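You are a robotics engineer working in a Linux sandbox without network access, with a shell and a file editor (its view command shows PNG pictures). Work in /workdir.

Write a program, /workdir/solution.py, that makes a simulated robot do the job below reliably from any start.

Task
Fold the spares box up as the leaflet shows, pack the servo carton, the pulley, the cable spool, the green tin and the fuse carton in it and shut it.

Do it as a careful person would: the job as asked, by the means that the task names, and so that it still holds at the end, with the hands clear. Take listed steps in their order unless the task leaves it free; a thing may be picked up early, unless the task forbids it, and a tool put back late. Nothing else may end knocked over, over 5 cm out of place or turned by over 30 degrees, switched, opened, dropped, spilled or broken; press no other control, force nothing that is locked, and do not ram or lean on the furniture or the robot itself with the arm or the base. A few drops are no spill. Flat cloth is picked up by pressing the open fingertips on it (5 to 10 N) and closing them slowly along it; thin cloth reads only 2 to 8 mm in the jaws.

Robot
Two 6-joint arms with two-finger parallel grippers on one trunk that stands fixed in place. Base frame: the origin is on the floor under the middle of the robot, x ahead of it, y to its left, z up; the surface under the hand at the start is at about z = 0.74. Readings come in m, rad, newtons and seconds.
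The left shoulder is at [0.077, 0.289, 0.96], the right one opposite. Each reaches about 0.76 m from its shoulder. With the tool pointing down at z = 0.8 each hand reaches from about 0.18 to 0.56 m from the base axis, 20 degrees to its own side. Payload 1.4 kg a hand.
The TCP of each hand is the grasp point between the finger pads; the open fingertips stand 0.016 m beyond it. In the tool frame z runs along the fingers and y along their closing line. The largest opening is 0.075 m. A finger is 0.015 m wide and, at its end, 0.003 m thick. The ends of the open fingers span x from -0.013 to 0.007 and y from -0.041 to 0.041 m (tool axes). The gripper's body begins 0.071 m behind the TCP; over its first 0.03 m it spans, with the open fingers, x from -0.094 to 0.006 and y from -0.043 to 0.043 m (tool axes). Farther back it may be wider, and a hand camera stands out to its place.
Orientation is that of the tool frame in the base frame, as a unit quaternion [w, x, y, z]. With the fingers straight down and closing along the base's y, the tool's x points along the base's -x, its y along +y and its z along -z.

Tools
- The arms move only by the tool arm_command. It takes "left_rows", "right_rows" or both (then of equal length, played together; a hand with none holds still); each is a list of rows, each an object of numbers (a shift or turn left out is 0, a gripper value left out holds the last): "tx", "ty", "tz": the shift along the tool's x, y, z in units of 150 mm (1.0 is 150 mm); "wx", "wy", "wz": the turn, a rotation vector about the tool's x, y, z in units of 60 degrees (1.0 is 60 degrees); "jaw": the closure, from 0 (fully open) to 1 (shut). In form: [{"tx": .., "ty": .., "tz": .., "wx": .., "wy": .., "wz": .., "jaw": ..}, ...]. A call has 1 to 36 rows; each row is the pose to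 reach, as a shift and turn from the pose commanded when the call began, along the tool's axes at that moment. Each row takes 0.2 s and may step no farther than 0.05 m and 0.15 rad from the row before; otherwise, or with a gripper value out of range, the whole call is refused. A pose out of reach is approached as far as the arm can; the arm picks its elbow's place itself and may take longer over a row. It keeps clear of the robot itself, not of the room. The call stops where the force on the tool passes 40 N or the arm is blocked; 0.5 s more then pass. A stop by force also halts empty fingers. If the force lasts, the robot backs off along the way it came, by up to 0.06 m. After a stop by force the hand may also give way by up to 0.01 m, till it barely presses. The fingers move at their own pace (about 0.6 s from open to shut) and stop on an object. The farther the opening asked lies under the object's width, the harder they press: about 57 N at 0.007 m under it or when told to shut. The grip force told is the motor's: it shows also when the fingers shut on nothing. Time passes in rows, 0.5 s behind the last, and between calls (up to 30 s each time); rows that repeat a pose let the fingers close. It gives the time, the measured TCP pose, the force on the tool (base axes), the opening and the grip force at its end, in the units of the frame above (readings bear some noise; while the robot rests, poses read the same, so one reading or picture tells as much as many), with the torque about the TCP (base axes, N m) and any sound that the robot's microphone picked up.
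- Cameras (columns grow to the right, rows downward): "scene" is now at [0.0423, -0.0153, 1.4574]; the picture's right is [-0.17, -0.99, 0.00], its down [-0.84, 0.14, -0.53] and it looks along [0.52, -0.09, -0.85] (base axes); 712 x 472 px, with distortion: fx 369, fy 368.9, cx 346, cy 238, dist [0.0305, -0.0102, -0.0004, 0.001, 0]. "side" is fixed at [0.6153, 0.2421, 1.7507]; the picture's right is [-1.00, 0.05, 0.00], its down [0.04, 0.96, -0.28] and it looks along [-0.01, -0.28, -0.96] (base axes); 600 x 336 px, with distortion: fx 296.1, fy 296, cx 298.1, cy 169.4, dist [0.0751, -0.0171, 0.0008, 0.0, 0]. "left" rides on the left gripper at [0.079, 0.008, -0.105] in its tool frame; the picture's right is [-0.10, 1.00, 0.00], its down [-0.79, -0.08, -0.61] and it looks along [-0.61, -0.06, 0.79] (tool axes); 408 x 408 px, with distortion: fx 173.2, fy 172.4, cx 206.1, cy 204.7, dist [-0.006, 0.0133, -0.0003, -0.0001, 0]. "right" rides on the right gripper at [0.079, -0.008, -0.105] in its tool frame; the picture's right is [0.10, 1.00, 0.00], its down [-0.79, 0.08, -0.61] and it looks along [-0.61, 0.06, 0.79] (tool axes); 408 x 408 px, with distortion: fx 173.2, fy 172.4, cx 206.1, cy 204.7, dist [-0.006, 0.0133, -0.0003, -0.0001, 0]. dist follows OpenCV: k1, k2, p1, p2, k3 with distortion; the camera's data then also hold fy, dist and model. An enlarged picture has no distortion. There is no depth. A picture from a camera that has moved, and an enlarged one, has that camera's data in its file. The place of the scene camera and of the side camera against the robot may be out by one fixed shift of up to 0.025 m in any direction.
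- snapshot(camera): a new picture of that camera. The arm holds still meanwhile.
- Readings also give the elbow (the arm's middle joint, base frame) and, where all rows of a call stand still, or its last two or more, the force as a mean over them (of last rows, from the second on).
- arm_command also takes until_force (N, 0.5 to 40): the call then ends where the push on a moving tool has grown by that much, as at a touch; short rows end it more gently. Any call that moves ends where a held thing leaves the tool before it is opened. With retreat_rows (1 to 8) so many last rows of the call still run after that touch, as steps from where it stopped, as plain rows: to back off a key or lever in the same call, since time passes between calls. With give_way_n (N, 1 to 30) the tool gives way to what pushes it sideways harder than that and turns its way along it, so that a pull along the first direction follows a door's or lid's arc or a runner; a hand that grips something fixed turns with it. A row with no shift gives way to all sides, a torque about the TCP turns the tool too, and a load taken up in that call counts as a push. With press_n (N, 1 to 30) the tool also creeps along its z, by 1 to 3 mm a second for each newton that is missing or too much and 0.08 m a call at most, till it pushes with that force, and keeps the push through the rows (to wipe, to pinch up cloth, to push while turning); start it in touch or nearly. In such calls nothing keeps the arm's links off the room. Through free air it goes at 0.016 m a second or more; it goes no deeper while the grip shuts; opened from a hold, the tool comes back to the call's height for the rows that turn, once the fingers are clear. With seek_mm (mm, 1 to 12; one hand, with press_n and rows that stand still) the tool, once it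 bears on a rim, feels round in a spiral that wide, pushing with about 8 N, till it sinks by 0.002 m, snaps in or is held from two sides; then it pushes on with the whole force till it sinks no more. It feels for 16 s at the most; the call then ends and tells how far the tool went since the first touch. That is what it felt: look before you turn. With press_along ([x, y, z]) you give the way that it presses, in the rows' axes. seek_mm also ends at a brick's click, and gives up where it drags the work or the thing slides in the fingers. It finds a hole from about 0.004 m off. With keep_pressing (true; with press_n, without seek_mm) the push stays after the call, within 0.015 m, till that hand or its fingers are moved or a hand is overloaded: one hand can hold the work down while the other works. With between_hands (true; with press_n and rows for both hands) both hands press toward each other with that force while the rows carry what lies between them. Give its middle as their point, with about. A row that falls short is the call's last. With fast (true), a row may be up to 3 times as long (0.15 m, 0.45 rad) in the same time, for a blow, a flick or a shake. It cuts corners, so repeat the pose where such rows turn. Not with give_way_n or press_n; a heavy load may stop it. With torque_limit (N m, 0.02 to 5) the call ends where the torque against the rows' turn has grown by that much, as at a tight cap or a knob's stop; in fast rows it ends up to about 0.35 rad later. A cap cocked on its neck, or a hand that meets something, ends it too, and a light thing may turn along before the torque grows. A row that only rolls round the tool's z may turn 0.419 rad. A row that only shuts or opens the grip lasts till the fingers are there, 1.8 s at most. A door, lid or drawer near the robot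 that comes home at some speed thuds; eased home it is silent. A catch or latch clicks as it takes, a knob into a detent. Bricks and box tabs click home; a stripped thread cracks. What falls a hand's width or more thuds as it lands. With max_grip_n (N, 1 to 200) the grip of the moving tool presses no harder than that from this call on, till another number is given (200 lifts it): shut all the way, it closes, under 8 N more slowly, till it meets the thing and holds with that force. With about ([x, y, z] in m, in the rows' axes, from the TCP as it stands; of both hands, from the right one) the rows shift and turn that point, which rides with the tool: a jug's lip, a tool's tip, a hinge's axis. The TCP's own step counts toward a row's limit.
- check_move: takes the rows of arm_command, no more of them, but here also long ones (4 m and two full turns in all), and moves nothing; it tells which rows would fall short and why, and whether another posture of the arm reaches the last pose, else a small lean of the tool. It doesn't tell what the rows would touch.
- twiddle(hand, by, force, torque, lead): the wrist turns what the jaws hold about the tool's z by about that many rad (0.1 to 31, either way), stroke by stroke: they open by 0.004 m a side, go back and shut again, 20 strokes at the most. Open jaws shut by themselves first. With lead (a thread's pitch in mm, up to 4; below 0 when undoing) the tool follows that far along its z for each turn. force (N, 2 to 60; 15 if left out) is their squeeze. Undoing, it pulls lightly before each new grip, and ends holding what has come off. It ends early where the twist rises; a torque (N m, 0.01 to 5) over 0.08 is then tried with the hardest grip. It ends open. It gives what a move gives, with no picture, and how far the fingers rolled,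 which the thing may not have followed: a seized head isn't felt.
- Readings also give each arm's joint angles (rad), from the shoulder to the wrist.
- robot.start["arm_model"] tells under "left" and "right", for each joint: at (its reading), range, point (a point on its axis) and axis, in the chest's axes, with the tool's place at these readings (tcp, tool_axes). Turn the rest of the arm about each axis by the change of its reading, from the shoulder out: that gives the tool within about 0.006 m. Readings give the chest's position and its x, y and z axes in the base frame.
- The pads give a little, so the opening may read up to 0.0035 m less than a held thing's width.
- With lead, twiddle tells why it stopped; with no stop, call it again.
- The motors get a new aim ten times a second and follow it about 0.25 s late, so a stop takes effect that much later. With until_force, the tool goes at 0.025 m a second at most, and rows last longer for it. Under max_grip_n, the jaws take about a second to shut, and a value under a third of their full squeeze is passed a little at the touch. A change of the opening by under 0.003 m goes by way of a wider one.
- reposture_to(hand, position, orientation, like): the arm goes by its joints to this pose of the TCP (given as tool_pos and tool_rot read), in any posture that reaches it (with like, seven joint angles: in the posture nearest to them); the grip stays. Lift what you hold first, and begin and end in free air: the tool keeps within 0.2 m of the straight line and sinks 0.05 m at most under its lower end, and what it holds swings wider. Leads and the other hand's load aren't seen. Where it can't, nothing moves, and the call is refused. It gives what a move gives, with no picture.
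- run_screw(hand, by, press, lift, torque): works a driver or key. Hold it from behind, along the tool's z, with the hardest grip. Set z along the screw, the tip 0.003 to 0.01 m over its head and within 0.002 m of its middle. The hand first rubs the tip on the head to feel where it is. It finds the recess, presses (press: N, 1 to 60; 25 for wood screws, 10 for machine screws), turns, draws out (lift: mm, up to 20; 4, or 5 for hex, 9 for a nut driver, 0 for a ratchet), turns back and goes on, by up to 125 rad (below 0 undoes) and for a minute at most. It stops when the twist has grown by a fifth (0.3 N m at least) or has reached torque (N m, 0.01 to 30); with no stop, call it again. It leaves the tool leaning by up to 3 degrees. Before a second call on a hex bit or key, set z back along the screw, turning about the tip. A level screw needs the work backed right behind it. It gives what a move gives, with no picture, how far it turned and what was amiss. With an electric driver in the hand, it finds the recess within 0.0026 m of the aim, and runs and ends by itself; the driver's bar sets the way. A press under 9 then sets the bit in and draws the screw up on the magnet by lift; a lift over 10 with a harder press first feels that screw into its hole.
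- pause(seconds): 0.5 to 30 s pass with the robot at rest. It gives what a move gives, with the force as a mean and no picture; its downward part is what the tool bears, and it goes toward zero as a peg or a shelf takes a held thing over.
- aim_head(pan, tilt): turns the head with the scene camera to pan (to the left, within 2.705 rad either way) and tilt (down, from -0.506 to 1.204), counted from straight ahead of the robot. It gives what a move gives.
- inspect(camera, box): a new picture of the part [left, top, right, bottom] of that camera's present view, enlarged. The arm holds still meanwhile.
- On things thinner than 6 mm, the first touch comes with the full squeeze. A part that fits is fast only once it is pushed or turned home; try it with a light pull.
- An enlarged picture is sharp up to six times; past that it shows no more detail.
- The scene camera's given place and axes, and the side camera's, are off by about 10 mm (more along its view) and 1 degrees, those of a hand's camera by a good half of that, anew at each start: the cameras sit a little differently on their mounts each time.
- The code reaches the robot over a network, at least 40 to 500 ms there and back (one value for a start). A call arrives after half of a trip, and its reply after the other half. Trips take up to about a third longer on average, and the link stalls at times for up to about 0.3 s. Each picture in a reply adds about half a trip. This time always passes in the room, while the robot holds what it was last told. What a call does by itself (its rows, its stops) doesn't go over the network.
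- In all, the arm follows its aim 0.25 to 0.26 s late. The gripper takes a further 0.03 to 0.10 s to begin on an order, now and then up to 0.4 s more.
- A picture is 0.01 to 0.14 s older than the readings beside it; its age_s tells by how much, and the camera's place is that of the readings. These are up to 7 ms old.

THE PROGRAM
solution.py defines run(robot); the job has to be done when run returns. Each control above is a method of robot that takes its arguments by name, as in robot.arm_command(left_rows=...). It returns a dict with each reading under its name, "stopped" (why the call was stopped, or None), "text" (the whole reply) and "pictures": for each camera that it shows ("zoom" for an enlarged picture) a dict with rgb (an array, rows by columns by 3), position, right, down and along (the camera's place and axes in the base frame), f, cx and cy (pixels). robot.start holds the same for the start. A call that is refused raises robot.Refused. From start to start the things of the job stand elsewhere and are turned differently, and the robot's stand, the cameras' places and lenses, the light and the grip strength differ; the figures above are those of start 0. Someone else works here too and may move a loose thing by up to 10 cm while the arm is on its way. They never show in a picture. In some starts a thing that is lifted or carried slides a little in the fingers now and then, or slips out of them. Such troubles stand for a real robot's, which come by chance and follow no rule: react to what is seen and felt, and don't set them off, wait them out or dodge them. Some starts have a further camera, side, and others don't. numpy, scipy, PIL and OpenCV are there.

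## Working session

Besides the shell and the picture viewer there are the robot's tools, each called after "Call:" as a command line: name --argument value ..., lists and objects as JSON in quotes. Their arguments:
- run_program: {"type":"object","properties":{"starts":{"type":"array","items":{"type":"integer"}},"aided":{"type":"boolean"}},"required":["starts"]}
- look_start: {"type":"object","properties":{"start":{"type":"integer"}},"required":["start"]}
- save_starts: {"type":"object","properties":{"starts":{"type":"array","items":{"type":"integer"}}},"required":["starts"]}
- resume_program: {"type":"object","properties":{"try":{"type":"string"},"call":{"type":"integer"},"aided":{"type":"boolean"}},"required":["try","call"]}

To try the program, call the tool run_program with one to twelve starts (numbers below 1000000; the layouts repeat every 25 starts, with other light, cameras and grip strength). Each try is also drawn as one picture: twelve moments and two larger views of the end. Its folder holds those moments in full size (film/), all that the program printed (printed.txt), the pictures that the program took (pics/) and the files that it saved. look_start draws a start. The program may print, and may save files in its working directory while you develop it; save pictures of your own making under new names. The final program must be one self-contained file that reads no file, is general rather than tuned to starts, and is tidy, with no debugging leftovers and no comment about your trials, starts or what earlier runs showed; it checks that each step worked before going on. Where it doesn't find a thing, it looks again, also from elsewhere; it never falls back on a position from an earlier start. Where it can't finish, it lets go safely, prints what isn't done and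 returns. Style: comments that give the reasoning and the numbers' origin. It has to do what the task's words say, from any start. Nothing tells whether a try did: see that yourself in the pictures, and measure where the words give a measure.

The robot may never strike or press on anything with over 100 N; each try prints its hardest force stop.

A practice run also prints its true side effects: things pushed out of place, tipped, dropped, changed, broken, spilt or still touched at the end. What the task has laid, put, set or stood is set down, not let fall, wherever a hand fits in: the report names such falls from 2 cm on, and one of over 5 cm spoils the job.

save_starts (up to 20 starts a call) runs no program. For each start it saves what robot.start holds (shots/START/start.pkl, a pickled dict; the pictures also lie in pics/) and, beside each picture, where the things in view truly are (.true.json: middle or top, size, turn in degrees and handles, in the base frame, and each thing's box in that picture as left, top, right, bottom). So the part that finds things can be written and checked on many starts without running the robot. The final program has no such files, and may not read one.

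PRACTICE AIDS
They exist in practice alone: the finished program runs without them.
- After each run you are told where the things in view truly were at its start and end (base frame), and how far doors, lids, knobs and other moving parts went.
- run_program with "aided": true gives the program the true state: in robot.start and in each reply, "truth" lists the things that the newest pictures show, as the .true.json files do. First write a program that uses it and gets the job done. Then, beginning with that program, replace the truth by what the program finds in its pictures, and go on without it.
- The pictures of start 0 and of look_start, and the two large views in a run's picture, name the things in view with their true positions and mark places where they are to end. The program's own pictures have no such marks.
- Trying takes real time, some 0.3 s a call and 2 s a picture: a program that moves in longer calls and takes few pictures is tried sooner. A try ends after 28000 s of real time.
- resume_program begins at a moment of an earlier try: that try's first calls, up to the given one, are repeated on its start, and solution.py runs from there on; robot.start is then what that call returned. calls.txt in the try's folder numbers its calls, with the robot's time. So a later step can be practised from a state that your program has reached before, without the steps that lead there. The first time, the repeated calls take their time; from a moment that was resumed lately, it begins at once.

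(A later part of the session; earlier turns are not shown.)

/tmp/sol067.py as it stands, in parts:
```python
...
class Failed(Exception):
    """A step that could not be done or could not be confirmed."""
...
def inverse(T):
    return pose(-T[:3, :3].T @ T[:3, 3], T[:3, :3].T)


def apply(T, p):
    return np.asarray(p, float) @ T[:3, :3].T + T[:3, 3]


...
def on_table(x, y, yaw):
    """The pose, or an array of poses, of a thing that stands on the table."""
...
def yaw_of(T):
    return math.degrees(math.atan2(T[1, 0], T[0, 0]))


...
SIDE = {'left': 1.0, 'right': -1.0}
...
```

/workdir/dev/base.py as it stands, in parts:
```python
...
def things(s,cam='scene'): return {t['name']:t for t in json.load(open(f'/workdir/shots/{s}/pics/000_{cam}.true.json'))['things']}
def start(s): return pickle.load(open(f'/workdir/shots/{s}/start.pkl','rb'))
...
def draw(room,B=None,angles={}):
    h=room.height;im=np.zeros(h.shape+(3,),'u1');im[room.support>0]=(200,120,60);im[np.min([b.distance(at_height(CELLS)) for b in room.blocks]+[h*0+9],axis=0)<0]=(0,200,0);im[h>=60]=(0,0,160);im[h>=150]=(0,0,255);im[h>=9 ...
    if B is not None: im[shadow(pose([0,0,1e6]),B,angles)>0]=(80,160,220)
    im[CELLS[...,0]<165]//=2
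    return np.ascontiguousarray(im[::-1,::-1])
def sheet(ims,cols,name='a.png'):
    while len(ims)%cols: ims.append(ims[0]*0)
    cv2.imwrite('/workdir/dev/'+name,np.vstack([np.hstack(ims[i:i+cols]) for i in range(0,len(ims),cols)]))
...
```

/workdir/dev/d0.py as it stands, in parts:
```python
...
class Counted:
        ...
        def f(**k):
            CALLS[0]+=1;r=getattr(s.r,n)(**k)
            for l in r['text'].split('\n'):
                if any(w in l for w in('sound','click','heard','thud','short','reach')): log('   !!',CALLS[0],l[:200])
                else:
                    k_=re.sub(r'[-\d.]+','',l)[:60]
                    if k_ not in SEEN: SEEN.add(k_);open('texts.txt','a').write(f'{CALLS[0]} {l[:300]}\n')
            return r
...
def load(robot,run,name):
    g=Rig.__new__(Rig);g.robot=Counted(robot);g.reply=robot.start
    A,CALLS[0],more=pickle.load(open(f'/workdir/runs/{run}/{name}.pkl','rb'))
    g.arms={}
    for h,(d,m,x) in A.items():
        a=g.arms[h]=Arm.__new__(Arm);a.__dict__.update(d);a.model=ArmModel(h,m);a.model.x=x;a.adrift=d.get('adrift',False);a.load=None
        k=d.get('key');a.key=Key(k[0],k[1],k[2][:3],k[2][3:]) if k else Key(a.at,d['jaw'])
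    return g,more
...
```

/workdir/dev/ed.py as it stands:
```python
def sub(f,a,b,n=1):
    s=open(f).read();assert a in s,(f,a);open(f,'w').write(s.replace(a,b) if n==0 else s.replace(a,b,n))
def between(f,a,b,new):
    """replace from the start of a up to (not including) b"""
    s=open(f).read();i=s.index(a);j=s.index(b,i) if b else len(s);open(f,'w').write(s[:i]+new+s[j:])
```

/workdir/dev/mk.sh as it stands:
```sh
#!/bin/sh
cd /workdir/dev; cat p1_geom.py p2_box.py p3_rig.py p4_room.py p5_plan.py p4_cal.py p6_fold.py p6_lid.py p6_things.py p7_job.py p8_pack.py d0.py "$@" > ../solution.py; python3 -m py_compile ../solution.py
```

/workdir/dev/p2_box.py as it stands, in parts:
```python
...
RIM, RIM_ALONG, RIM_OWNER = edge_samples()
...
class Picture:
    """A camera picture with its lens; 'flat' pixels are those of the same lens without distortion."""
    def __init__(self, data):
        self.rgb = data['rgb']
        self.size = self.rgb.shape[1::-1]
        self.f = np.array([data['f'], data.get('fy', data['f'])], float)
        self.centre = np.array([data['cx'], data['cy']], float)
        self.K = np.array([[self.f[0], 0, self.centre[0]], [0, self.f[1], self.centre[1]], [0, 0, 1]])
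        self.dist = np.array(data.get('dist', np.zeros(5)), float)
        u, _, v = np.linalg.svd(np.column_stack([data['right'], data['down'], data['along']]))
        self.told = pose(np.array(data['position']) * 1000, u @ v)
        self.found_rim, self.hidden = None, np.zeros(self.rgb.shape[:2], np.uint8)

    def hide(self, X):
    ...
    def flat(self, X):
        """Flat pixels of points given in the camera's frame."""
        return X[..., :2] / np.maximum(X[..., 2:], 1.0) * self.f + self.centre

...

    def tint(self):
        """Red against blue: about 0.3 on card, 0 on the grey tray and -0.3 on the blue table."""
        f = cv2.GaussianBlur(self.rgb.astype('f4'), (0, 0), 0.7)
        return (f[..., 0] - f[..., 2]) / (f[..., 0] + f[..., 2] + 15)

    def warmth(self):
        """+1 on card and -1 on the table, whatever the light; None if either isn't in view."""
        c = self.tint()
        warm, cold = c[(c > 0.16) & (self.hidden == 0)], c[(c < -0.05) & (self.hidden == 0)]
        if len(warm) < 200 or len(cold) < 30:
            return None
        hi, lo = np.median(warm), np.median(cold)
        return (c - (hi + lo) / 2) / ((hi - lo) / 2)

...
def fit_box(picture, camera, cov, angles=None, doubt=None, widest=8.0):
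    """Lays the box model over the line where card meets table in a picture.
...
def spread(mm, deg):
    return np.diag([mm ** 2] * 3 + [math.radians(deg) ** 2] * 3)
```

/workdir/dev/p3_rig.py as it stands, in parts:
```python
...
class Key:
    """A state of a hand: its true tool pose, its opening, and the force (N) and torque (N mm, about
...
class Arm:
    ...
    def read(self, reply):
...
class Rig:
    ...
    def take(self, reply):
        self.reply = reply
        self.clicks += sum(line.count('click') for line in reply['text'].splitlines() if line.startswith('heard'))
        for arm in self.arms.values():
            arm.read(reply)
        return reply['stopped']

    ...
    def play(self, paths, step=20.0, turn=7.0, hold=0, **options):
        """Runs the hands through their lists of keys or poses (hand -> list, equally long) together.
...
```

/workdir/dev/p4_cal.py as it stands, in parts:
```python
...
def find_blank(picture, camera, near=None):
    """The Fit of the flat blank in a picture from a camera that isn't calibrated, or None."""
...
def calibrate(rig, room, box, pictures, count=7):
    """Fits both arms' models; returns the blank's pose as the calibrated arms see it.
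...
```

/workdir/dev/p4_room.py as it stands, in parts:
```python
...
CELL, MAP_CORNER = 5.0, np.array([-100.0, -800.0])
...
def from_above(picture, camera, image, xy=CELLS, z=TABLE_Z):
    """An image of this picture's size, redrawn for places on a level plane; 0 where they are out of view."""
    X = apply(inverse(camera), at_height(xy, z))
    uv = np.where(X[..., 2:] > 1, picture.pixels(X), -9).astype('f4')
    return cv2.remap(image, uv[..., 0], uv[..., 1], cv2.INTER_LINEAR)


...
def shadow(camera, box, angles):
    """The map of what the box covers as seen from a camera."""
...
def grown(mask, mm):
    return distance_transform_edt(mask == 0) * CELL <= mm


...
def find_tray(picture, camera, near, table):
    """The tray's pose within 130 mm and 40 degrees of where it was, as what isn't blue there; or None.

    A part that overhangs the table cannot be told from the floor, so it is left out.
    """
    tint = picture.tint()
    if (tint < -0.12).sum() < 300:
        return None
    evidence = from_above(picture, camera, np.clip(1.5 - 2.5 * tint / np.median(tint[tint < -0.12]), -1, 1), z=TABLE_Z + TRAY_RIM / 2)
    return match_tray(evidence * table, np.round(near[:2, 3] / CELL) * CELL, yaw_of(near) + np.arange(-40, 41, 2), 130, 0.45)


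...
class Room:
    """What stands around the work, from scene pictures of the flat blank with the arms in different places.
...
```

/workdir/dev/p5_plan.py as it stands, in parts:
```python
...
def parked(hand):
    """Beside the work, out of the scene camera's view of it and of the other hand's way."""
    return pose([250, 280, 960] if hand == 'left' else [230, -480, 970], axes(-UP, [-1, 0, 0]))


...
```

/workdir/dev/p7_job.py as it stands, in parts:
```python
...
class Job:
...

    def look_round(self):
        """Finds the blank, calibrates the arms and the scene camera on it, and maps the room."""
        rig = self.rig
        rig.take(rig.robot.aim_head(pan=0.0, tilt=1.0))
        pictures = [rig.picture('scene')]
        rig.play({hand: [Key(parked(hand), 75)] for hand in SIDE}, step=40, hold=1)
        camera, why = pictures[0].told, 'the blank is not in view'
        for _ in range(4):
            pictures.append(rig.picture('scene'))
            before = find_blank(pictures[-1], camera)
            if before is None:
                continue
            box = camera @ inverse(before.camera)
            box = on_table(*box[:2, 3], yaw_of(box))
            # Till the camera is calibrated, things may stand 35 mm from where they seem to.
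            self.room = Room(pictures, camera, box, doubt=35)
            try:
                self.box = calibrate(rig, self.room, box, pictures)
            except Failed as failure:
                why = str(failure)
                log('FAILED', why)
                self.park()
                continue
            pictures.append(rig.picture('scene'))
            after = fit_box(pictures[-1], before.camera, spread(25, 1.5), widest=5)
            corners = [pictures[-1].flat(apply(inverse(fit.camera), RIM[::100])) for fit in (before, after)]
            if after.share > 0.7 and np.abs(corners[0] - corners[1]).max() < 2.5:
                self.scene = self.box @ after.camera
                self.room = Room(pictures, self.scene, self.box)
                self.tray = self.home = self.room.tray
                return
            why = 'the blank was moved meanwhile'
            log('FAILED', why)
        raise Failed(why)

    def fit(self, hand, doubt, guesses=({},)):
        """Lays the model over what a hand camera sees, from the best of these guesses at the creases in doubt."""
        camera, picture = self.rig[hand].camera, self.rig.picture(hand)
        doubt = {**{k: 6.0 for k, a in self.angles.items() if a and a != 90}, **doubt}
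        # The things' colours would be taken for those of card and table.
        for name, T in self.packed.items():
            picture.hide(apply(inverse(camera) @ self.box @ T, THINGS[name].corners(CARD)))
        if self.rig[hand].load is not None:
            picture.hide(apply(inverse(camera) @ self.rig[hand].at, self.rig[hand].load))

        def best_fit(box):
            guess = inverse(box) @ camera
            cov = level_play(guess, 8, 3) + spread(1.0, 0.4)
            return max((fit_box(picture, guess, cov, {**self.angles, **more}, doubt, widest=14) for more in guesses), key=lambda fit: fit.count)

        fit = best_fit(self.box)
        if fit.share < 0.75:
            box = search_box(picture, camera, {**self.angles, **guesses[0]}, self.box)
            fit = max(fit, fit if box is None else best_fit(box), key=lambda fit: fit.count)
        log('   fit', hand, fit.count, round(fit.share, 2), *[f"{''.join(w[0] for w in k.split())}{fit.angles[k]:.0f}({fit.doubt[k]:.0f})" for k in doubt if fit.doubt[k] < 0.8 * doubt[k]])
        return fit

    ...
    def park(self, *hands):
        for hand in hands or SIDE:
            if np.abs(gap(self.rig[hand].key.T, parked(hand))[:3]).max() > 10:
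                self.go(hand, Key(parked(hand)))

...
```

```bash
cd /workdir/dev; cat > t37.py <<'E'
exec(open('/workdir/dev/base.py').read())
def log(*a): pass
S=sorted(int(s) for s in os.listdir('/workdir/shots'))
for s in S:
    r=start(s);b=things(s).get('spares box');o=f'{s}'
    if b is None: print(s,'nobox');continue
    B=on_table(b['centre'][0]*1000,b['centre'][1]*1000,b['yaw'])
    for cam in('scene','left','right'):
        p=Picture(r['pictures'][cam]);t=p.tint()
        top=from_above(p,p.told,t+5)-5
        sh=shadow(p.told,B,{})>0;inner=distance_transform_edt(sh)*CELL>25;ring=grown(sh,70)&~grown(sh,30)
        a,c=top[inner&(top>-4)],top[ring&(top>-4)]
        card=np.percentile(a,75) if len(a)>20 else np.nan;tab_=np.percentile(c,25) if len(c)>20 else np.nan
        w,cc=t[t>.16],t[t<-.05]
        o+=f' | {card:.2f} {tab_:.2f} est {np.median(w) if len(w) else 0:.2f} {np.median(cc) if len(cc) else 0:.2f}'
    p=Picture(r['pictures']['scene']);f=find_blank(p,p.told)
    print(o,'' if f else 'NONE')
E
python3 t37.py 2>&1 | sed 's/0\././g'
```

```text
0 | .26 -.14 est .25 -.14 | .26 -.14 est .25 -.14 | .24 -.16 est .24 -.16 
1 | .24 -.16 est .24 -.16 | .25 -.16 est .24 -.15 | .24 -.16 est .24 -.16 
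2 | .23 -.16 est .24 -.16 | nan -.19 est .22 -.18 | .24 -.17 est .24 -.17 
3 | .28 -.11 est .28 -.11 | .28 -.11 est .28 -.12 | .26 -.15 est .25 -.15 
4 | .23 -.17 est .23 -.17 | .25 -.15 est .19 -.15 | .28 -.12 est .28 -.12 
5 | .23 -.15 est .23 -.15 | .24 -.17 est .24 -.15 | .25 -.17 est .24 -.16 
6 | .27 -.13 est .27 -.13 | .26 -.13 est .26 -.13 | .24 -.17 est .24 -.16 
7 | .25 -.15 est .25 -.15 | .24 -.15 est .24 -.16 | .26 -.14 est .26 -.14 
8 | .22 -.18 est .22 -.18 | nan -.17 est .27 -.16 | .22 -.19 est .21 -.18 
9 | .25 -.14 est .25 -.14 | .25 -.15 est .25 -.14 | .24 -.17 est .24 -.17 
10 | .24 -.16 est .24 -.16 | .22 -.18 est .22 -.18 | .23 -.18 est .22 -.17 
11 | .28 -.12 est .28 -.12 | .29 -.11 est .29 -.11 | .27 -.14 est .26 -.13 
12 | .22 -.02 est .21 -.18 | .24 -.17 est .23 -.16 | .23 -.17 est .23 -.17 
13 | .23 -.17 est .23 -.17 | nan -.17 est .20 -.15 | .24 -.16 est .24 -.16 
14 | .24 -.16 est .23 -.16 | .20 -.21 est .20 -.18 | .23 -.18 est .22 -.17 
15 | .24 -.16 est .24 -.15 | .20 -.20 est .20 -.19 | .22 -.19 est .22 -.18 
16 | .26 -.14 est .26 -.13 | .23 -.18 est .23 -.17 | .25 -.16 est .24 -.15 
17 | .20 -.19 est .20 -.19 | .19 -.22 est .18 -.20 | .23 -.17 est .23 -.17 
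18 | .28 -.12 est .28 -.11 | .26 -.15 est .25 -.14 | .26 -.15 est .25 -.15 
19 | .22 -.17 est .23 -.17 | nan -.21 est .26 -.20 | .22 -.18 est .22 -.18 
20 | .23 -.16 est .24 -.16 | .23 -.18 est .23 -.17 | .21 -.19 est .21 -.19 
21 | .26 -.13 est .26 -.14 | .26 -.15 est .25 -.14 | .25 -.15 est .25 -.15 
22 | .26 -.14 est .25 -.14 | .28 -.12 est .28 -.11 | .25 -.15 est .24 -.15 
23 | .29 -.10 est .29 -.11 | nan nan est .20 -.15 | .25 -.15 est .25 -.15 
24 | .23 -.17 est .23 -.17 | .22 -.18 est .22 -.17 | .25 -.16 est .24 -.15 
43 | .32 -.07 est .17 -.07 | .26 -.15 est .25 -.14 | .24 -.17 est .23 -.16 NONE
68 | .23 -.15 est .23 -.15 | .25 -.15 est .25 -.14 | .24 -.16 est .24 -.16 
93 | .29 -.10 est .28 -.10 | .28 -.12 est .28 -.11 | .25 -.15 est .25 -.15 
100 | .23 -.17 est .23 -.16 | .25 -.15 est .25 -.15 | .26 -.14 est .26 -.14 
101 | .25 -.15 est .25 -.15 | nan -.19 est .21 -.17 | .26 -.14 est .26 -.14 
102 | .27 -.12 est .27 -.13 | nan -.16 est .22 -.15 | .28 -.13 est .27 -.13 
103 | .22 -.18 est .22 -.18 | nan -.18 est .20 -.17 | .29 -.12 est .28 -.12 
104 | .26 -.14 est .26 -.14 | nan -.17 est .19 -.16 | .24 -.16 est .24 -.16 
105 | .24 -.17 est .23 -.16 | .22 -.18 est .22 -.17 | .24 -.16 est .24 -.16 
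106 | .25 -.15 est .25 -.15 | .25 -.16 est .24 -.15 | .25 -.15 est .25 -.15 NONE
107 | .20 -.21 est .20 -.20 | .20 -.18 est .20 -.20 | .15 -.26 est .19 -.23 
108 | .23 -.17 est .23 -.17 | nan -.20 est .26 -.19 | .22 -.18 est .22 -.17 
109 | .22 -.17 est .22 -.17 | .24 -.15 est .24 -.16 | .25 -.16 est .25 -.15 
110 | .26 -.13 est .26 -.13 | .26 -.14 est .26 -.14 | .28 -.12 est .27 -.12 
111 | .28 -.11 est .28 -.11 | .24 -.16 est .24 -.16 | .28 -.12 est .28 -.12 
112 | .18 -.21 est .18 -.18 | .23 -.18 est .23 -.17 | .23 -.18 est .23 -.17 
113 | .27 -.12 est .27 -.13 | nan -1.51 est .23 -.12 | .27 -.14 est .26 -.13 
114 | .26 -.14 est .25 -.14 | .29 -.11 est .29 -.10 | .22 -.18 est .22 -.18 
115 | .28 -.11 est .28 -.11 | .30 -.11 est .29 -.09 | .27 -.14 est .27 -.13 
116 | .25 -.15 est .24 -.15 | .22 -.19 est .22 -.18 | .23 -.18 est .23 -.17 
117 | .27 -.13 est .26 -.13 | .26 -.15 est .26 -.14 | .28 -.13 est .28 -.12 
118 | .19 -.20 est .19 -.19 | .23 -.17 est .22 -.16 | .25 -.16 est .24 -.16 
119 | .27 -.12 est .27 -.13 | nan -.12 est .21 -.11 | .27 -.13 est .26 -.13 
120 | .27 -.12 est .27 -.12 | .29 -.11 est .28 -.11 | .24 -.16 est .24 -.16 
121 | .27 -.13 est .27 -.13 | nan -.13 est .19 -.12 | .30 -.11 est .29 -.11 
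122 | .21 -.19 est .21 -.19 | .19 -.21 est .19 -.20 | .20 -.21 est .19 -.20 
123 | .22 -.18 est .22 -.18 | nan nan est .17 -.18 | .21 -.19 est .21 -.19 
124 | .19 -.21 est .19 -.20 | .21 -.19 est .21 -.19 | .23 -.17 est .23 -.17 
125 | .23 -.18 est .23 -.18 | .20 -.21 est .20 -.20 | .21 -.20 est .21 -.19 
126 | .28 -.12 est .28 -.12 | .26 -.14 est .26 -.13 | .29 -.11 est .29 -.11 
127 | .23 -.17 est .23 -.17 | .24 -.17 est .24 -.16 | .23 -.18 est .23 -.17 
128 | .24 -.16 est .24 -.16 | .25 -.16 est .25 -.15 | .25 -.15 est .25 -.15 
129 | .28 -.12 est .28 -.12 | .30 -.10 est .20 -.10 | .26 -.15 est .25 -.14 
130 | .25 -.15 est .25 -.14 | .29 -.12 est .28 -.11 | .25 -.16 est .24 -.16 NONE
131 | .29 -.11 est .28 -.11 | nan nan est .20 -.14 | .29 -.12 est .28 -.12 
132 | .23 -.17 est .23 -.16 | .23 -.17 est .23 -.17 | .25 -.16 est .24 -.16 
133 | .18 -.22 est .17 -.21 | nan -.21 est .26 -.20 | .20 -.20 est .19 -.20 
134 | .26 -.12 est .26 -.13 | .23 -.18 est .22 -.17 | .24 -.18 est .23 -.17 
135 | .26 -.13 est .26 -.13 | .26 -.15 est .26 -.14 | .27 -.14 est .26 -.13 
136 | .27 -.13 est .27 -.13 | .25 -.04 est .25 -.15 | .26 -.15 est .25 -.14 
137 | .23 -.17 est .22 -.17 | .22 -.18 est .21 -.18 | .21 -.19 est .21 -.19 
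138 | .25 -.15 est .25 -.15 | nan -.49 est .23 -.07 | .24 -.16 est .24 -.16 
139 | .24 -.14 est .24 -.15 | .24 -.17 est .23 -.15 | .27 -.14 est .26 -.13 
140 | .27 -.13 est .26 -.13 | .24 -.17 est .24 -.15 | .26 -.14 est .26 -.13 
141 | .23 -.17 est .23 -.17 | .21 -.20 est .21 -.19 | .22 -.19 est .22 -.18 
142 | .20 -.18 est .20 -.19 | .19 -.22 est .19 -.20 | .21 -.20 est .20 -.19 
143 | .23 -.16 est .23 -.16 | .22 -.18 est .22 -.17 | .23 -.18 est .23 -.17 
144 | .25 -.14 est .25 -.14 | .28 -.11 est .27 -.12 | .25 -.16 est .25 -.15 
145 | .28 -.12 est .27 -.12 | .27 -.14 est .27 -.13 | .28 -.12 est .28 -.12 
146 | .18 -.21 est .19 -.21 | nan -.21 est .22 -.20 | .21 -.20 est .20 -.20 
147 | .26 -.14 est .26 -.14 | .25 -.16 est .24 -.15 | .26 -.15 est .25 -.14 
148 | .25 -.09 est .26 -.15 | .26 -.14 est .26 -.13 | .24 -.16 est .24 -.16 
149 | .27 -.13 est .27 -.13 | .27 -.13 est .27 -.12 | .26 -.14 est .26 -.14 
150 | .25 -.15 est .25 -.15 | nan -.16 est .20 -.15 | .24 -.17 est .23 -.16 
151 | .25 -.15 est .26 -.15 | .26 -.14 est .26 -.13 | .25 -.16 est .24 -.16 
152 | .20 -.20 est .20 -.20 | nan -.22 est .22 -.20 | .18 -.22 est .18 -.22 
153 | .21 -.19 est .23 -.18 | .25 -.16 est .25 -.15 | .26 -.15 est .25 -.15 
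154 | .26 -.13 est .26 -.13 | .25 -.16 est .24 -.16 | .30 -.11 est .29 -.10 
155 | .21 -.19 est .21 -.18 | .22 -.19 est .21 -.18 | .24 -.16 est .24 -.16 
156 | .23 -.17 est .23 -.17 | nan nan est .18 -.20 | .26 -.14 est .25 -.15 NONE
```

```bash
cd /workdir/dev; cat p3_rig.py
```

```text
# ---------------------------------------------------------------- moving

def from_quaternion(w, x, y, z):
    v = np.array([x, y, z]) * math.copysign(1.0, w)
    s = np.linalg.norm(v)
    return from_rotvec(v / max(s, 1e-9) * 2 * math.atan2(s, abs(w)))


def to_quaternion(R):
    w = to_rotvec(R)
    angle = np.linalg.norm(w)
    return [math.cos(angle / 2), *map(float, w / max(angle, 1e-9) * math.sin(angle / 2))]


def fractions(legs, mm, deg):
    """Equal parts that cut every leg (a pair of poses) into steps no longer than these."""
    steps = [gap(a, b) for a, b in legs]
    n = max(1, *(math.ceil(max(np.linalg.norm(d[:3]) / mm, math.degrees(np.linalg.norm(d[3:])) / deg) - 1e-3) for d in steps))
    return np.arange(1, n + 1) / n


class Key:
    """A state of a hand: its true tool pose, its opening, and the force (N) and torque (N mm, about
    the tool's origin) that it is to put on the work, in base axes."""

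    def __init__(self, T, jaw=None, force=(0, 0, 0), torque=(0, 0, 0), at=None):
        self.T, self.jaw = T, jaw
        self.load = np.r_[force, np.add(torque, 0 if at is None else cross(at - T[:3, 3], force))].astype(float)

    def with_jaw(self, jaw):
        return Key(self.T, jaw, self.load[:3], self.load[3:])

    def within(self, frame):
        """This key, given in a frame, in the base frame."""
        return Key(frame @ self.T, self.jaw, frame[:3, :3] @ self.load[:3], frame[:3, :3] @ self.load[3:])

    def raised(self, mm):
        """The same pose higher up, and without its load."""
        return Key(pose(UP * mm) @ self.T, self.jaw)

    def towards(self, other, s):
        load = self.load + s * (other.load - self.load)
        return Key(blend(self.T, other.T, s), self.jaw + s * (other.jaw - self.jaw), load[:3], load[3:])


class Arm:
    """One arm's state. 'key' is what was last asked of it and 'sent' the pose that the controller
    holds for that. The joints are springs, so a load is asked for by sending each joint that much
    further; 'trim' is a further joint offset that makes up for friction. 'load' holds the corners
    of a thing in the fingers, in the tool's frame."""

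    STIFFNESS = np.array([80.0, 80.0, 80.0, 10.0, 10.0, 10.0]) * 1000

    def __init__(self, hand, start):
        self.hand = hand
        self.read(start)
        self.model = ArmModel(hand, inverse(self.told) @ Picture(start['pictures'][hand]).told)
        self.sent, self.trim, self.key = self.told, np.zeros(6), Key(self.at, self.width)
        self.adrift, self.load = False, None

    def read(self, reply):
        h = self.hand
        self.told = pose(np.array(reply[h + '_tool_pos']) * 1000, from_quaternion(*reply[h + '_tool_rot'])) @ pose(TIP)
        # The pose is given with more digits than the joint angles are.
        self.q = joints_for(h, self.told)
        self.force = np.array(reply.get(h + '_mean force', reply[h + '_ft_force']))
        self.torque = np.array(reply[h + '_wrist_torque']) * 1000
        self.width = reply[h + '_grip_width'] * 1000

    @property
    def at(self):
        return self.model.tool(self.q)

    @property
    def camera(self):
        return self.at @ self.model.lens()

    @property
    def lag(self):
        return float(np.linalg.norm((self.key.T - self.at)[:3, 3]))

    @classmethod
    def spring(cls, hand, q, force, torque):
        """How much further the joints have to be sent to bear a load."""
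        T, p, a = chain(hand, q)
        return (a * (cross(T[..., None, :3, 3] - p, force[..., None, :]) + torque[..., None, :])).sum(-1) / cls.STIFFNESS

    @property
    def astray(self):
        """Whether the controller has dropped the pose that it was sent, which it may do without a word:
        a hand that bears nothing is then much further from that pose than friction would leave it."""
        off = np.linalg.norm((self.sent - self.told)[:3, 3])
        if not self.key.load.any() and np.linalg.norm(self.force) < 7: MISS.append(off)
        return not self.key.load.any() and np.linalg.norm(self.force) < 7 and off > 35

    def order(self, key):
        """The pose to send for a key."""
        q = self.model.readings_for(key.T)
        q = q + self.trim + self.spring(self.hand, q, key.load[:3], key.load[3:])
        if min(slack(q), slack(self.model.joints_for(key.T))) < -0.03:
            raise Failed(f'the {self.hand} arm cannot reach {np.round(key.T[:3, 3])}')
        return chain(self.hand, q)[0]


class Rig:
    """The robot, moved in true (calibrated) coordinates."""

    def __init__(self, robot):
        self.robot = robot
        self.arms = {hand: Arm(hand, robot.start) for hand in SIDE}
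        self.reply, self.clicks = robot.start, 0

    def __getitem__(self, hand):
        return self.arms[hand]

    def take(self, reply):
        self.reply = reply
        self.clicks += sum(line.count('click') for line in reply['text'].splitlines() if line.startswith('heard'))
        for arm in self.arms.values():
            arm.read(reply)
        return reply['stopped']

    def pause(self, seconds=0.5):
        self.take(self.robot.pause(seconds=seconds))

    def picture(self, camera):
        return Picture(self.robot.snapshot(camera=camera)['pictures'][camera])

    def zoom(self, camera, box):
        return Picture(self.robot.inspect(camera=camera, box=[int(v) for v in box])['pictures']['zoom'])

    def play(self, paths, step=20.0, turn=7.0, hold=0, **options):
        """Runs the hands through their lists of keys or poses (hand -> list, equally long) together.

        Each leg is cut into rows of at most step mm and turn degrees, and within the controller's
        own limit for a row (50 mm, 0.15 rad). Returns why it stopped, or None.
        """
        rows = {h: [(self[h].sent, self[h].key)] for h in paths}
        for keys in zip(*paths.values()):
            keys = [k if isinstance(k, Key) else Key(k) for k in keys]
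            legs = {h: (rows[h][-1][1], k.with_jaw(rows[h][-1][1].jaw if k.jaw is None else k.jaw)) for h, k in zip(paths, keys)}
            for s in fractions([(a.T, b.T) for a, b in legs.values()], step, turn):
                goals = {h: a.towards(b, s) for h, (a, b) in legs.items()}
                ends = {h: (rows[h][-1][0], self[h].order(key)) for h, key in goals.items()}
                for part in fractions(ends.values(), 46.0, 8.4):
                    for h, (a, b) in ends.items():
                        rows[h].append((blend(a, b, part), goals[h]))
        stopped = self.send({h: r[1:] + r[-1:] * hold for h, r in rows.items()}, **options)
        astray = [h for h in paths if hold and not stopped and self[h].astray]
        for arm in map(self.arms.get, astray):
            log('   !! astray', CALLS[0], arm.hand, ints((arm.sent - arm.told)[:3, 3]), ints(arm.force))
            arm.sent, arm.trim, arm.key, arm.adrift = arm.told, np.zeros(6), Key(arm.at, arm.key.jaw), True
        return self.play({h: [rows[h][-1][1]] for h in astray}) if astray else stopped

    def send(self, rows, **options):
        for i in range(0, len(next(iter(rows.values()))), 36):
            part, args = {h: r[i:i + 36] for h, r in rows.items()}, {}
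            for h, r in part.items():
                tcp = pose(-TIP)
                steps = [np.r_[gap(self[h].sent @ tcp, T @ tcp) / np.repeat([150.0, math.pi / 3], 3), np.clip(1 - key.jaw / 75, 0, 1)]
                         for T, key in r]
                args[h + '_rows'] = [dict(zip(('tx', 'ty', 'tz', 'wx', 'wy', 'wz', 'jaw'), map(float, s))) for s in steps]
            try:
                stopped = self.take(self.robot.arm_command(**args, **options))
            except self.robot.Refused as refusal:
                raise Failed(f'a move was refused ({refusal})') from None
            if stopped:
                # After a stop the controller holds both hands about where they are.
                idle = {h: [arm.key] for h, arm in self.arms.items() if h not in rows and arm.key.load.any()}
                for arm in self.arms.values():
                    arm.sent, arm.trim, arm.key = arm.told, np.zeros(6), Key(arm.at, arm.key.jaw)
                    arm.adrift = True
                # Card that gives way in the fingers is reported as a lost thing; the move then just goes on.
                lost = re.search(r'row (\d+).*left the tool', stopped)
                if not lost or any(self[h].load is not None for h in rows) or (idle and self.play(idle, hold=1)):
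                    return stopped
                for h, r in part.items():
                    self[h].key.jaw = r[int(lost[1]) - 1][1].jaw
                return self.play({h: [key for _, key in r[i + int(lost[1]) - 1:]] for h, r in rows.items()}, **options)
            # A row that falls short ends the call, and the controller then holds a pose somewhere near it.
            short = re.search(r'out of reach[^:]*: row (\d+)', self.reply['text'])
            for h, r in part.items():
                self[h].sent, self[h].key = r[int(short[1]) - 1 if short else -1]
                self[h].adrift |= bool(short)
            if short:
                return 'out of reach'
        return None

    def move(self, hand, *keys, **options):
        return self.play({hand: keys}, **options)

    def settle(self, *hands, within=1.5):
        """Makes up for the joints' friction, which leaves a free hand up to 10 mm short of its key."""
        for _ in range(3):
            short = [self[hand] for hand in hands if self[hand].lag >= within]
            for arm in short:
                arm.trim += np.clip(arm.model.readings_for(arm.key.T) - arm.q, -0.04, 0.04)
            if not short or self.play({arm.hand: [arm.key] for arm in short}, hold=1):
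                break

    def grip(self, hand, jaw, rows=3, **options):
        return self.send({hand: [(self[hand].sent, self[hand].key.with_jaw(jaw))] * rows}, **options)

    def jump(self, hand, T):
        """Goes by the joints to a pose in free air; the controller's pose is known exactly after it."""
        arm = self[hand]
        arm.trim, key = np.zeros(6), Key(T, arm.key.jaw)
        sent = arm.order(key)
        try:
            stopped = self.take(self.robot.reposture_to(hand=hand, position=[float(v) / 1000 for v in apply(sent, -TIP)],
                                                        orientation=to_quaternion(sent[:3, :3])))
        except self.robot.Refused:
            return 'refused'
        arm.sent, arm.key = (arm.told, Key(arm.at, key.jaw)) if stopped else (sent, key)
        arm.adrift = bool(stopped)
        return stopped
```

```bash
cd /workdir/dev; cat > /tmp/t.py <<'E'
exec(open('/workdir/dev/base.py').read())
from scipy.ndimage import gaussian_filter1d
def pic(f):
    d=json.load(open(f[:-4]+'.json'));d=d.get('camera',d) if isinstance(d.get('camera'),dict) else d;d['rgb']=cv2.imread(f)[...,::-1];return Picture(d)
def cast(p):
    h=gaussian_filter1d(np.histogram(p.tint(),200,(-.505,1.495))[0]*1.,2)
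    o=np.arange(-14,15);s=np.sqrt(h[75+o]*h[35+o]);return o[s.argmax()],int(s.max())
for run in('072_start49','072_start51','072_start45'):
  for cam in('scene','left','right'):
    fs=sorted(glob.glob(f'/workdir/runs/{run}/pics/*_{cam}.png'))
    print(run,cam,len(fs),' '.join('%d/%d'%cast(pic(f)) for f in fs[::max(1,len(fs)//22)]))
E
python3 /tmp/t.py
```

```text
072_start49 scene 11 -5/4195 -5/4121 -5/5263 -5/4410 -5/4345 -5/4390 14/3705 -5/5263 -5/4935 -5/4888 14/2404
072_start49 left 25 -5/3605 -5/5533 -5/2765 -5/2432 -5/5023 -5/6115 -5/6631 -5/8006 -6/4886 -5/5557 -5/5605 -5/3527 -5/3495 -5/6466 -5/7145 -5/6358 -5/8027 -5/4868 -4/3960 -5/508 -5/682 -12/12 -13/6 -4/5695 -12/9
072_start49 right 93 -4/6914 -4/7395 -4/6599 -4/8741 -4/7415 -3/8034 -4/8227 -4/8955 -4/8955 -3/8154 -3/7911 -3/7289 -3/8098 -3/6589 -4/8477 -3/7313 -3/6762 -3/5755 -3/6833 -3/6469 -3/6509 -2/6034 -4/4396 -3/3131
072_start51 scene 9 -1/4968 -1/4188 -1/5336 -1/4629 -1/4482 -1/5099 -1/4928 -1/5331 1/2224
072_start51 left 20 1/165 1/4441 0/2158 1/5037 0/2490 0/2721 0/5406 0/6260 1/4195 0/4477 1/4065 1/5356 1/6252 1/7655 1/5206 1/4353 1/477 2/1246 2/4911 1/1715
072_start51 right 86 0/7264 0/7338 0/6959 0/8179 0/9294 0/9984 0/7657 1/7671 0/8273 0/8085 1/6284 1/7690 1/7340 1/7463 1/8215 1/8108 1/6044 1/7134 1/7748 1/6904 1/6037 1/5850 1/5716 1/5201 1/7370 1/1858 0/3602 1/6351 1/6775
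072_start45 scene 14 2/4191 2/4454 2/5416 2/4830 2/4846 2/4026 2/4092 2/5416 3/2556 2/4137 2/3419 2/3366 2/3325 2/3126
072_start45 left 31 0/3449 0/7005 0/7700 0/8291 0/7039 1/3612 0/5668 1/5358 0/6103 1/6790 0/7593 0/7532 1/5572 1/5101 0/1392 0/638 1/5022 1/4830 -8/2 -8/2 0/7184 1/6288 2/4823 1/4330 1/4754 1/3924 1/3875 0/4254 1/5745 0/4303 -5/30
072_start45 right 91 2/7790 2/6869 2/8748 3/8604 3/7985 3/8536 3/8334 3/7239 3/6197 3/7885 3/8397 3/7280 3/7739 3/8164 3/6978 3/5830 3/7330 3/6392 3/9148 2/5315 2/4386 3/6007 3/4761
```

```bash
cd /workdir/dev; cat > /tmp/e.py <<'E'
from ed import *
sub('p2_box.py','''        self.found_rim, self.hidden = None, np.zeros(self.rgb.shape[:2], np.uint8)
''','''        self.found_rim, self.hidden, self.cast = None, np.zeros(self.rgb.shape[:2], np.uint8), 0.0
''')
between('p2_box.py','    def tint(self):','    def warmth(self):','''    def tint(self):
        """Red against blue, less the camera's colour cast: 0.25 on card, 0 on grey and -0.15 on the blue table."""
        f = cv2.GaussianBlur(self.rgb.astype('f4'), (0, 0), 0.7)
        return (f[..., 0] - f[..., 2]) / (f[..., 0] + f[..., 2] + 15) - self.cast

    def find_cast(self):
        """How much card and table are in view, and the colour cast. A cast shifts both tints alike, by up to about 0.1."""
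        counts = np.convolve(np.histogram(self.tint(), 101, (-0.505, 0.505))[0], [1, 3, 4, 3, 1], 'same')
        casts = np.arange(-13, 14)
        support = np.sqrt(counts[75 + casts] * 1.0 * counts[35 + casts]) * np.exp(-(casts / 10) ** 2)
        return support.max(), casts[support.argmax()] / 100

''')
sub('p2_box.py','c[(c < -0.05) &','c[(c < -0.06) &')
sub('p3_rig.py','''        self.reply, self.clicks = robot.start, 0
''','''        self.reply, self.clicks, self.casts = robot.start, 0, {}
''')
sub('p3_rig.py','''        return Picture(self.robot.snapshot(camera=camera)['pictures'][camera])
''','''        """A new picture. Its camera's colour cast is taken from the picture that has shown it best so far."""
        picture = Picture(self.robot.snapshot(camera=camera)['pictures'][camera])
        self.casts[camera] = max(self.casts.get(camera, (0, 0)), picture.find_cast())
        picture.cast = self.casts[camera][1]
        return picture
''')
sub('p4_room.py','(tint < -0.12).sum()','(tint < -0.09).sum()')
sub('p4_room.py','tint[tint < -0.12]','tint[tint < -0.09]')
between('p7_job.py','    def look_round(self):','    def fit(self, hand','''    def look_round(self):
        """Finds the blank, calibrates the arms and the scene camera on it, and maps the room."""
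        rig, starts = self.rig, {hand: [Key(arm.at, 75)] for hand, arm in self.rig.arms.items()}
        for pan, tilt in ((0.0, 1.0), (-0.15, 0.92), (0.15, 1.05), (0.0, 0.85)):
            rig.take(rig.robot.aim_head(pan=pan, tilt=tilt))
            # The arms hide parts of the table, so it is seen with them in two places.
            pictures = [rig.picture('scene')]
            rig.play({hand: [Key(parked(hand), 75)] for hand in SIDE}, step=40, hold=1)
            for _ in range(2):
                try:
                    return self.survey(pictures)
                except Failed as failure:
                    why = failure
                    log('FAILED', why)
                    self.park()
            rig.play(starts, step=40, hold=1)
        raise why

    def survey(self, pictures):
        rig, camera = self.rig, pictures[0].told
        pictures.append(rig.picture('scene'))
        pictures[0].cast = pictures[-1].cast
        before = find_blank(pictures[-1], camera)
        if before is None:
            raise Failed('the blank is not in view')
        box = camera @ inverse(before.camera)
        box = on_table(*box[:2, 3], yaw_of(box))
        # Till the camera is calibrated, things may stand 35 mm from where they seem to.
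        self.room = Room(pictures, camera, box, doubt=35)
        self.box = calibrate(rig, self.room, box, pictures)
        pictures.append(rig.picture('scene'))
        after = fit_box(pictures[-1], before.camera, spread(25, 1.5), widest=5)
        corners = [pictures[-1].flat(apply(inverse(fit.camera), RIM[::100])) for fit in (before, after)]
        if after.share < 0.7 or np.abs(corners[0] - corners[1]).max() > 2.5:
            raise Failed('the blank was moved meanwhile')
        self.scene = self.box @ after.camera
        self.room = Room(pictures, self.scene, self.box)
        self.tray = self.home = self.room.tray

''')
sub('d0.py','g.arms={}\n','g.arms={};g.casts={}\n')
E
PYTHONPATH=. python3 /tmp/e.py
cat > t37.py <<'E'
exec(open('/workdir/dev/base.py').read())
def log(*a): pass
S=sorted(int(s) for s in os.listdir('/workdir/shots'));O=[]
for s in S:
    r=start(s);b=things(s).get('spares box');o=f'{s}:'
    B=on_table(b['centre'][0]*1000,b['centre'][1]*1000,b['yaw'])
    p=Picture(r['pictures']['scene']);t=p.tint()
    top=from_above(p,p.told,t+5)-5
    sh=shadow(p.told,B,{})>0;inner=distance_transform_edt(sh)*CELL>25
    card=np.percentile(top[inner&(top>-4)],75);p.cast=p.find_cast()[1]
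    f=find_blank(p,p.told)
    O.append(o+f'{100*(card-p.cast-.25):.0f}'+('' if f else 'NONE'))
print(*O)
def pic(f):
    d=json.load(open(f[:-4]+'.json'));d['rgb']=cv2.imread(f)[...,::-1];p=Picture(d);p.cast=p.find_cast()[1];return p
P=[pic(f'/workdir/runs/072_start43/pics/00{k}_scene.png') for k in(2,4)]
f=find_blank(P[1],P[1].told);print(P[0].cast,P[1].cast,f.count,f.share)
B=P[1].told@inverse(f.camera);B=on_table(*B[:2,3],yaw_of(B));room=Room(P,P[1].told,B);sheet([draw(room,B)],1)
E
python3 t37.py 2>&1
```

```text
Traceback (most recent call last):
  File "/workdir/dev/t37.py", line 11, in <module>
    f=find_blank(p,p.told)
  File "p4_cal", line 120, in find_blank
  File "p2_box", line 224, in fit_box
  File "p2_box", line 166, in rim
cv2.error: OpenCV(4.12.0) /io/opencv/modules/imgproc/src/filter.simd.hpp:3096: error: (-213:The function/feature is not implemented) Unsupported combination of buffer format (=6), and destination format (=5) in function 'getLinearColumnFilter'
```

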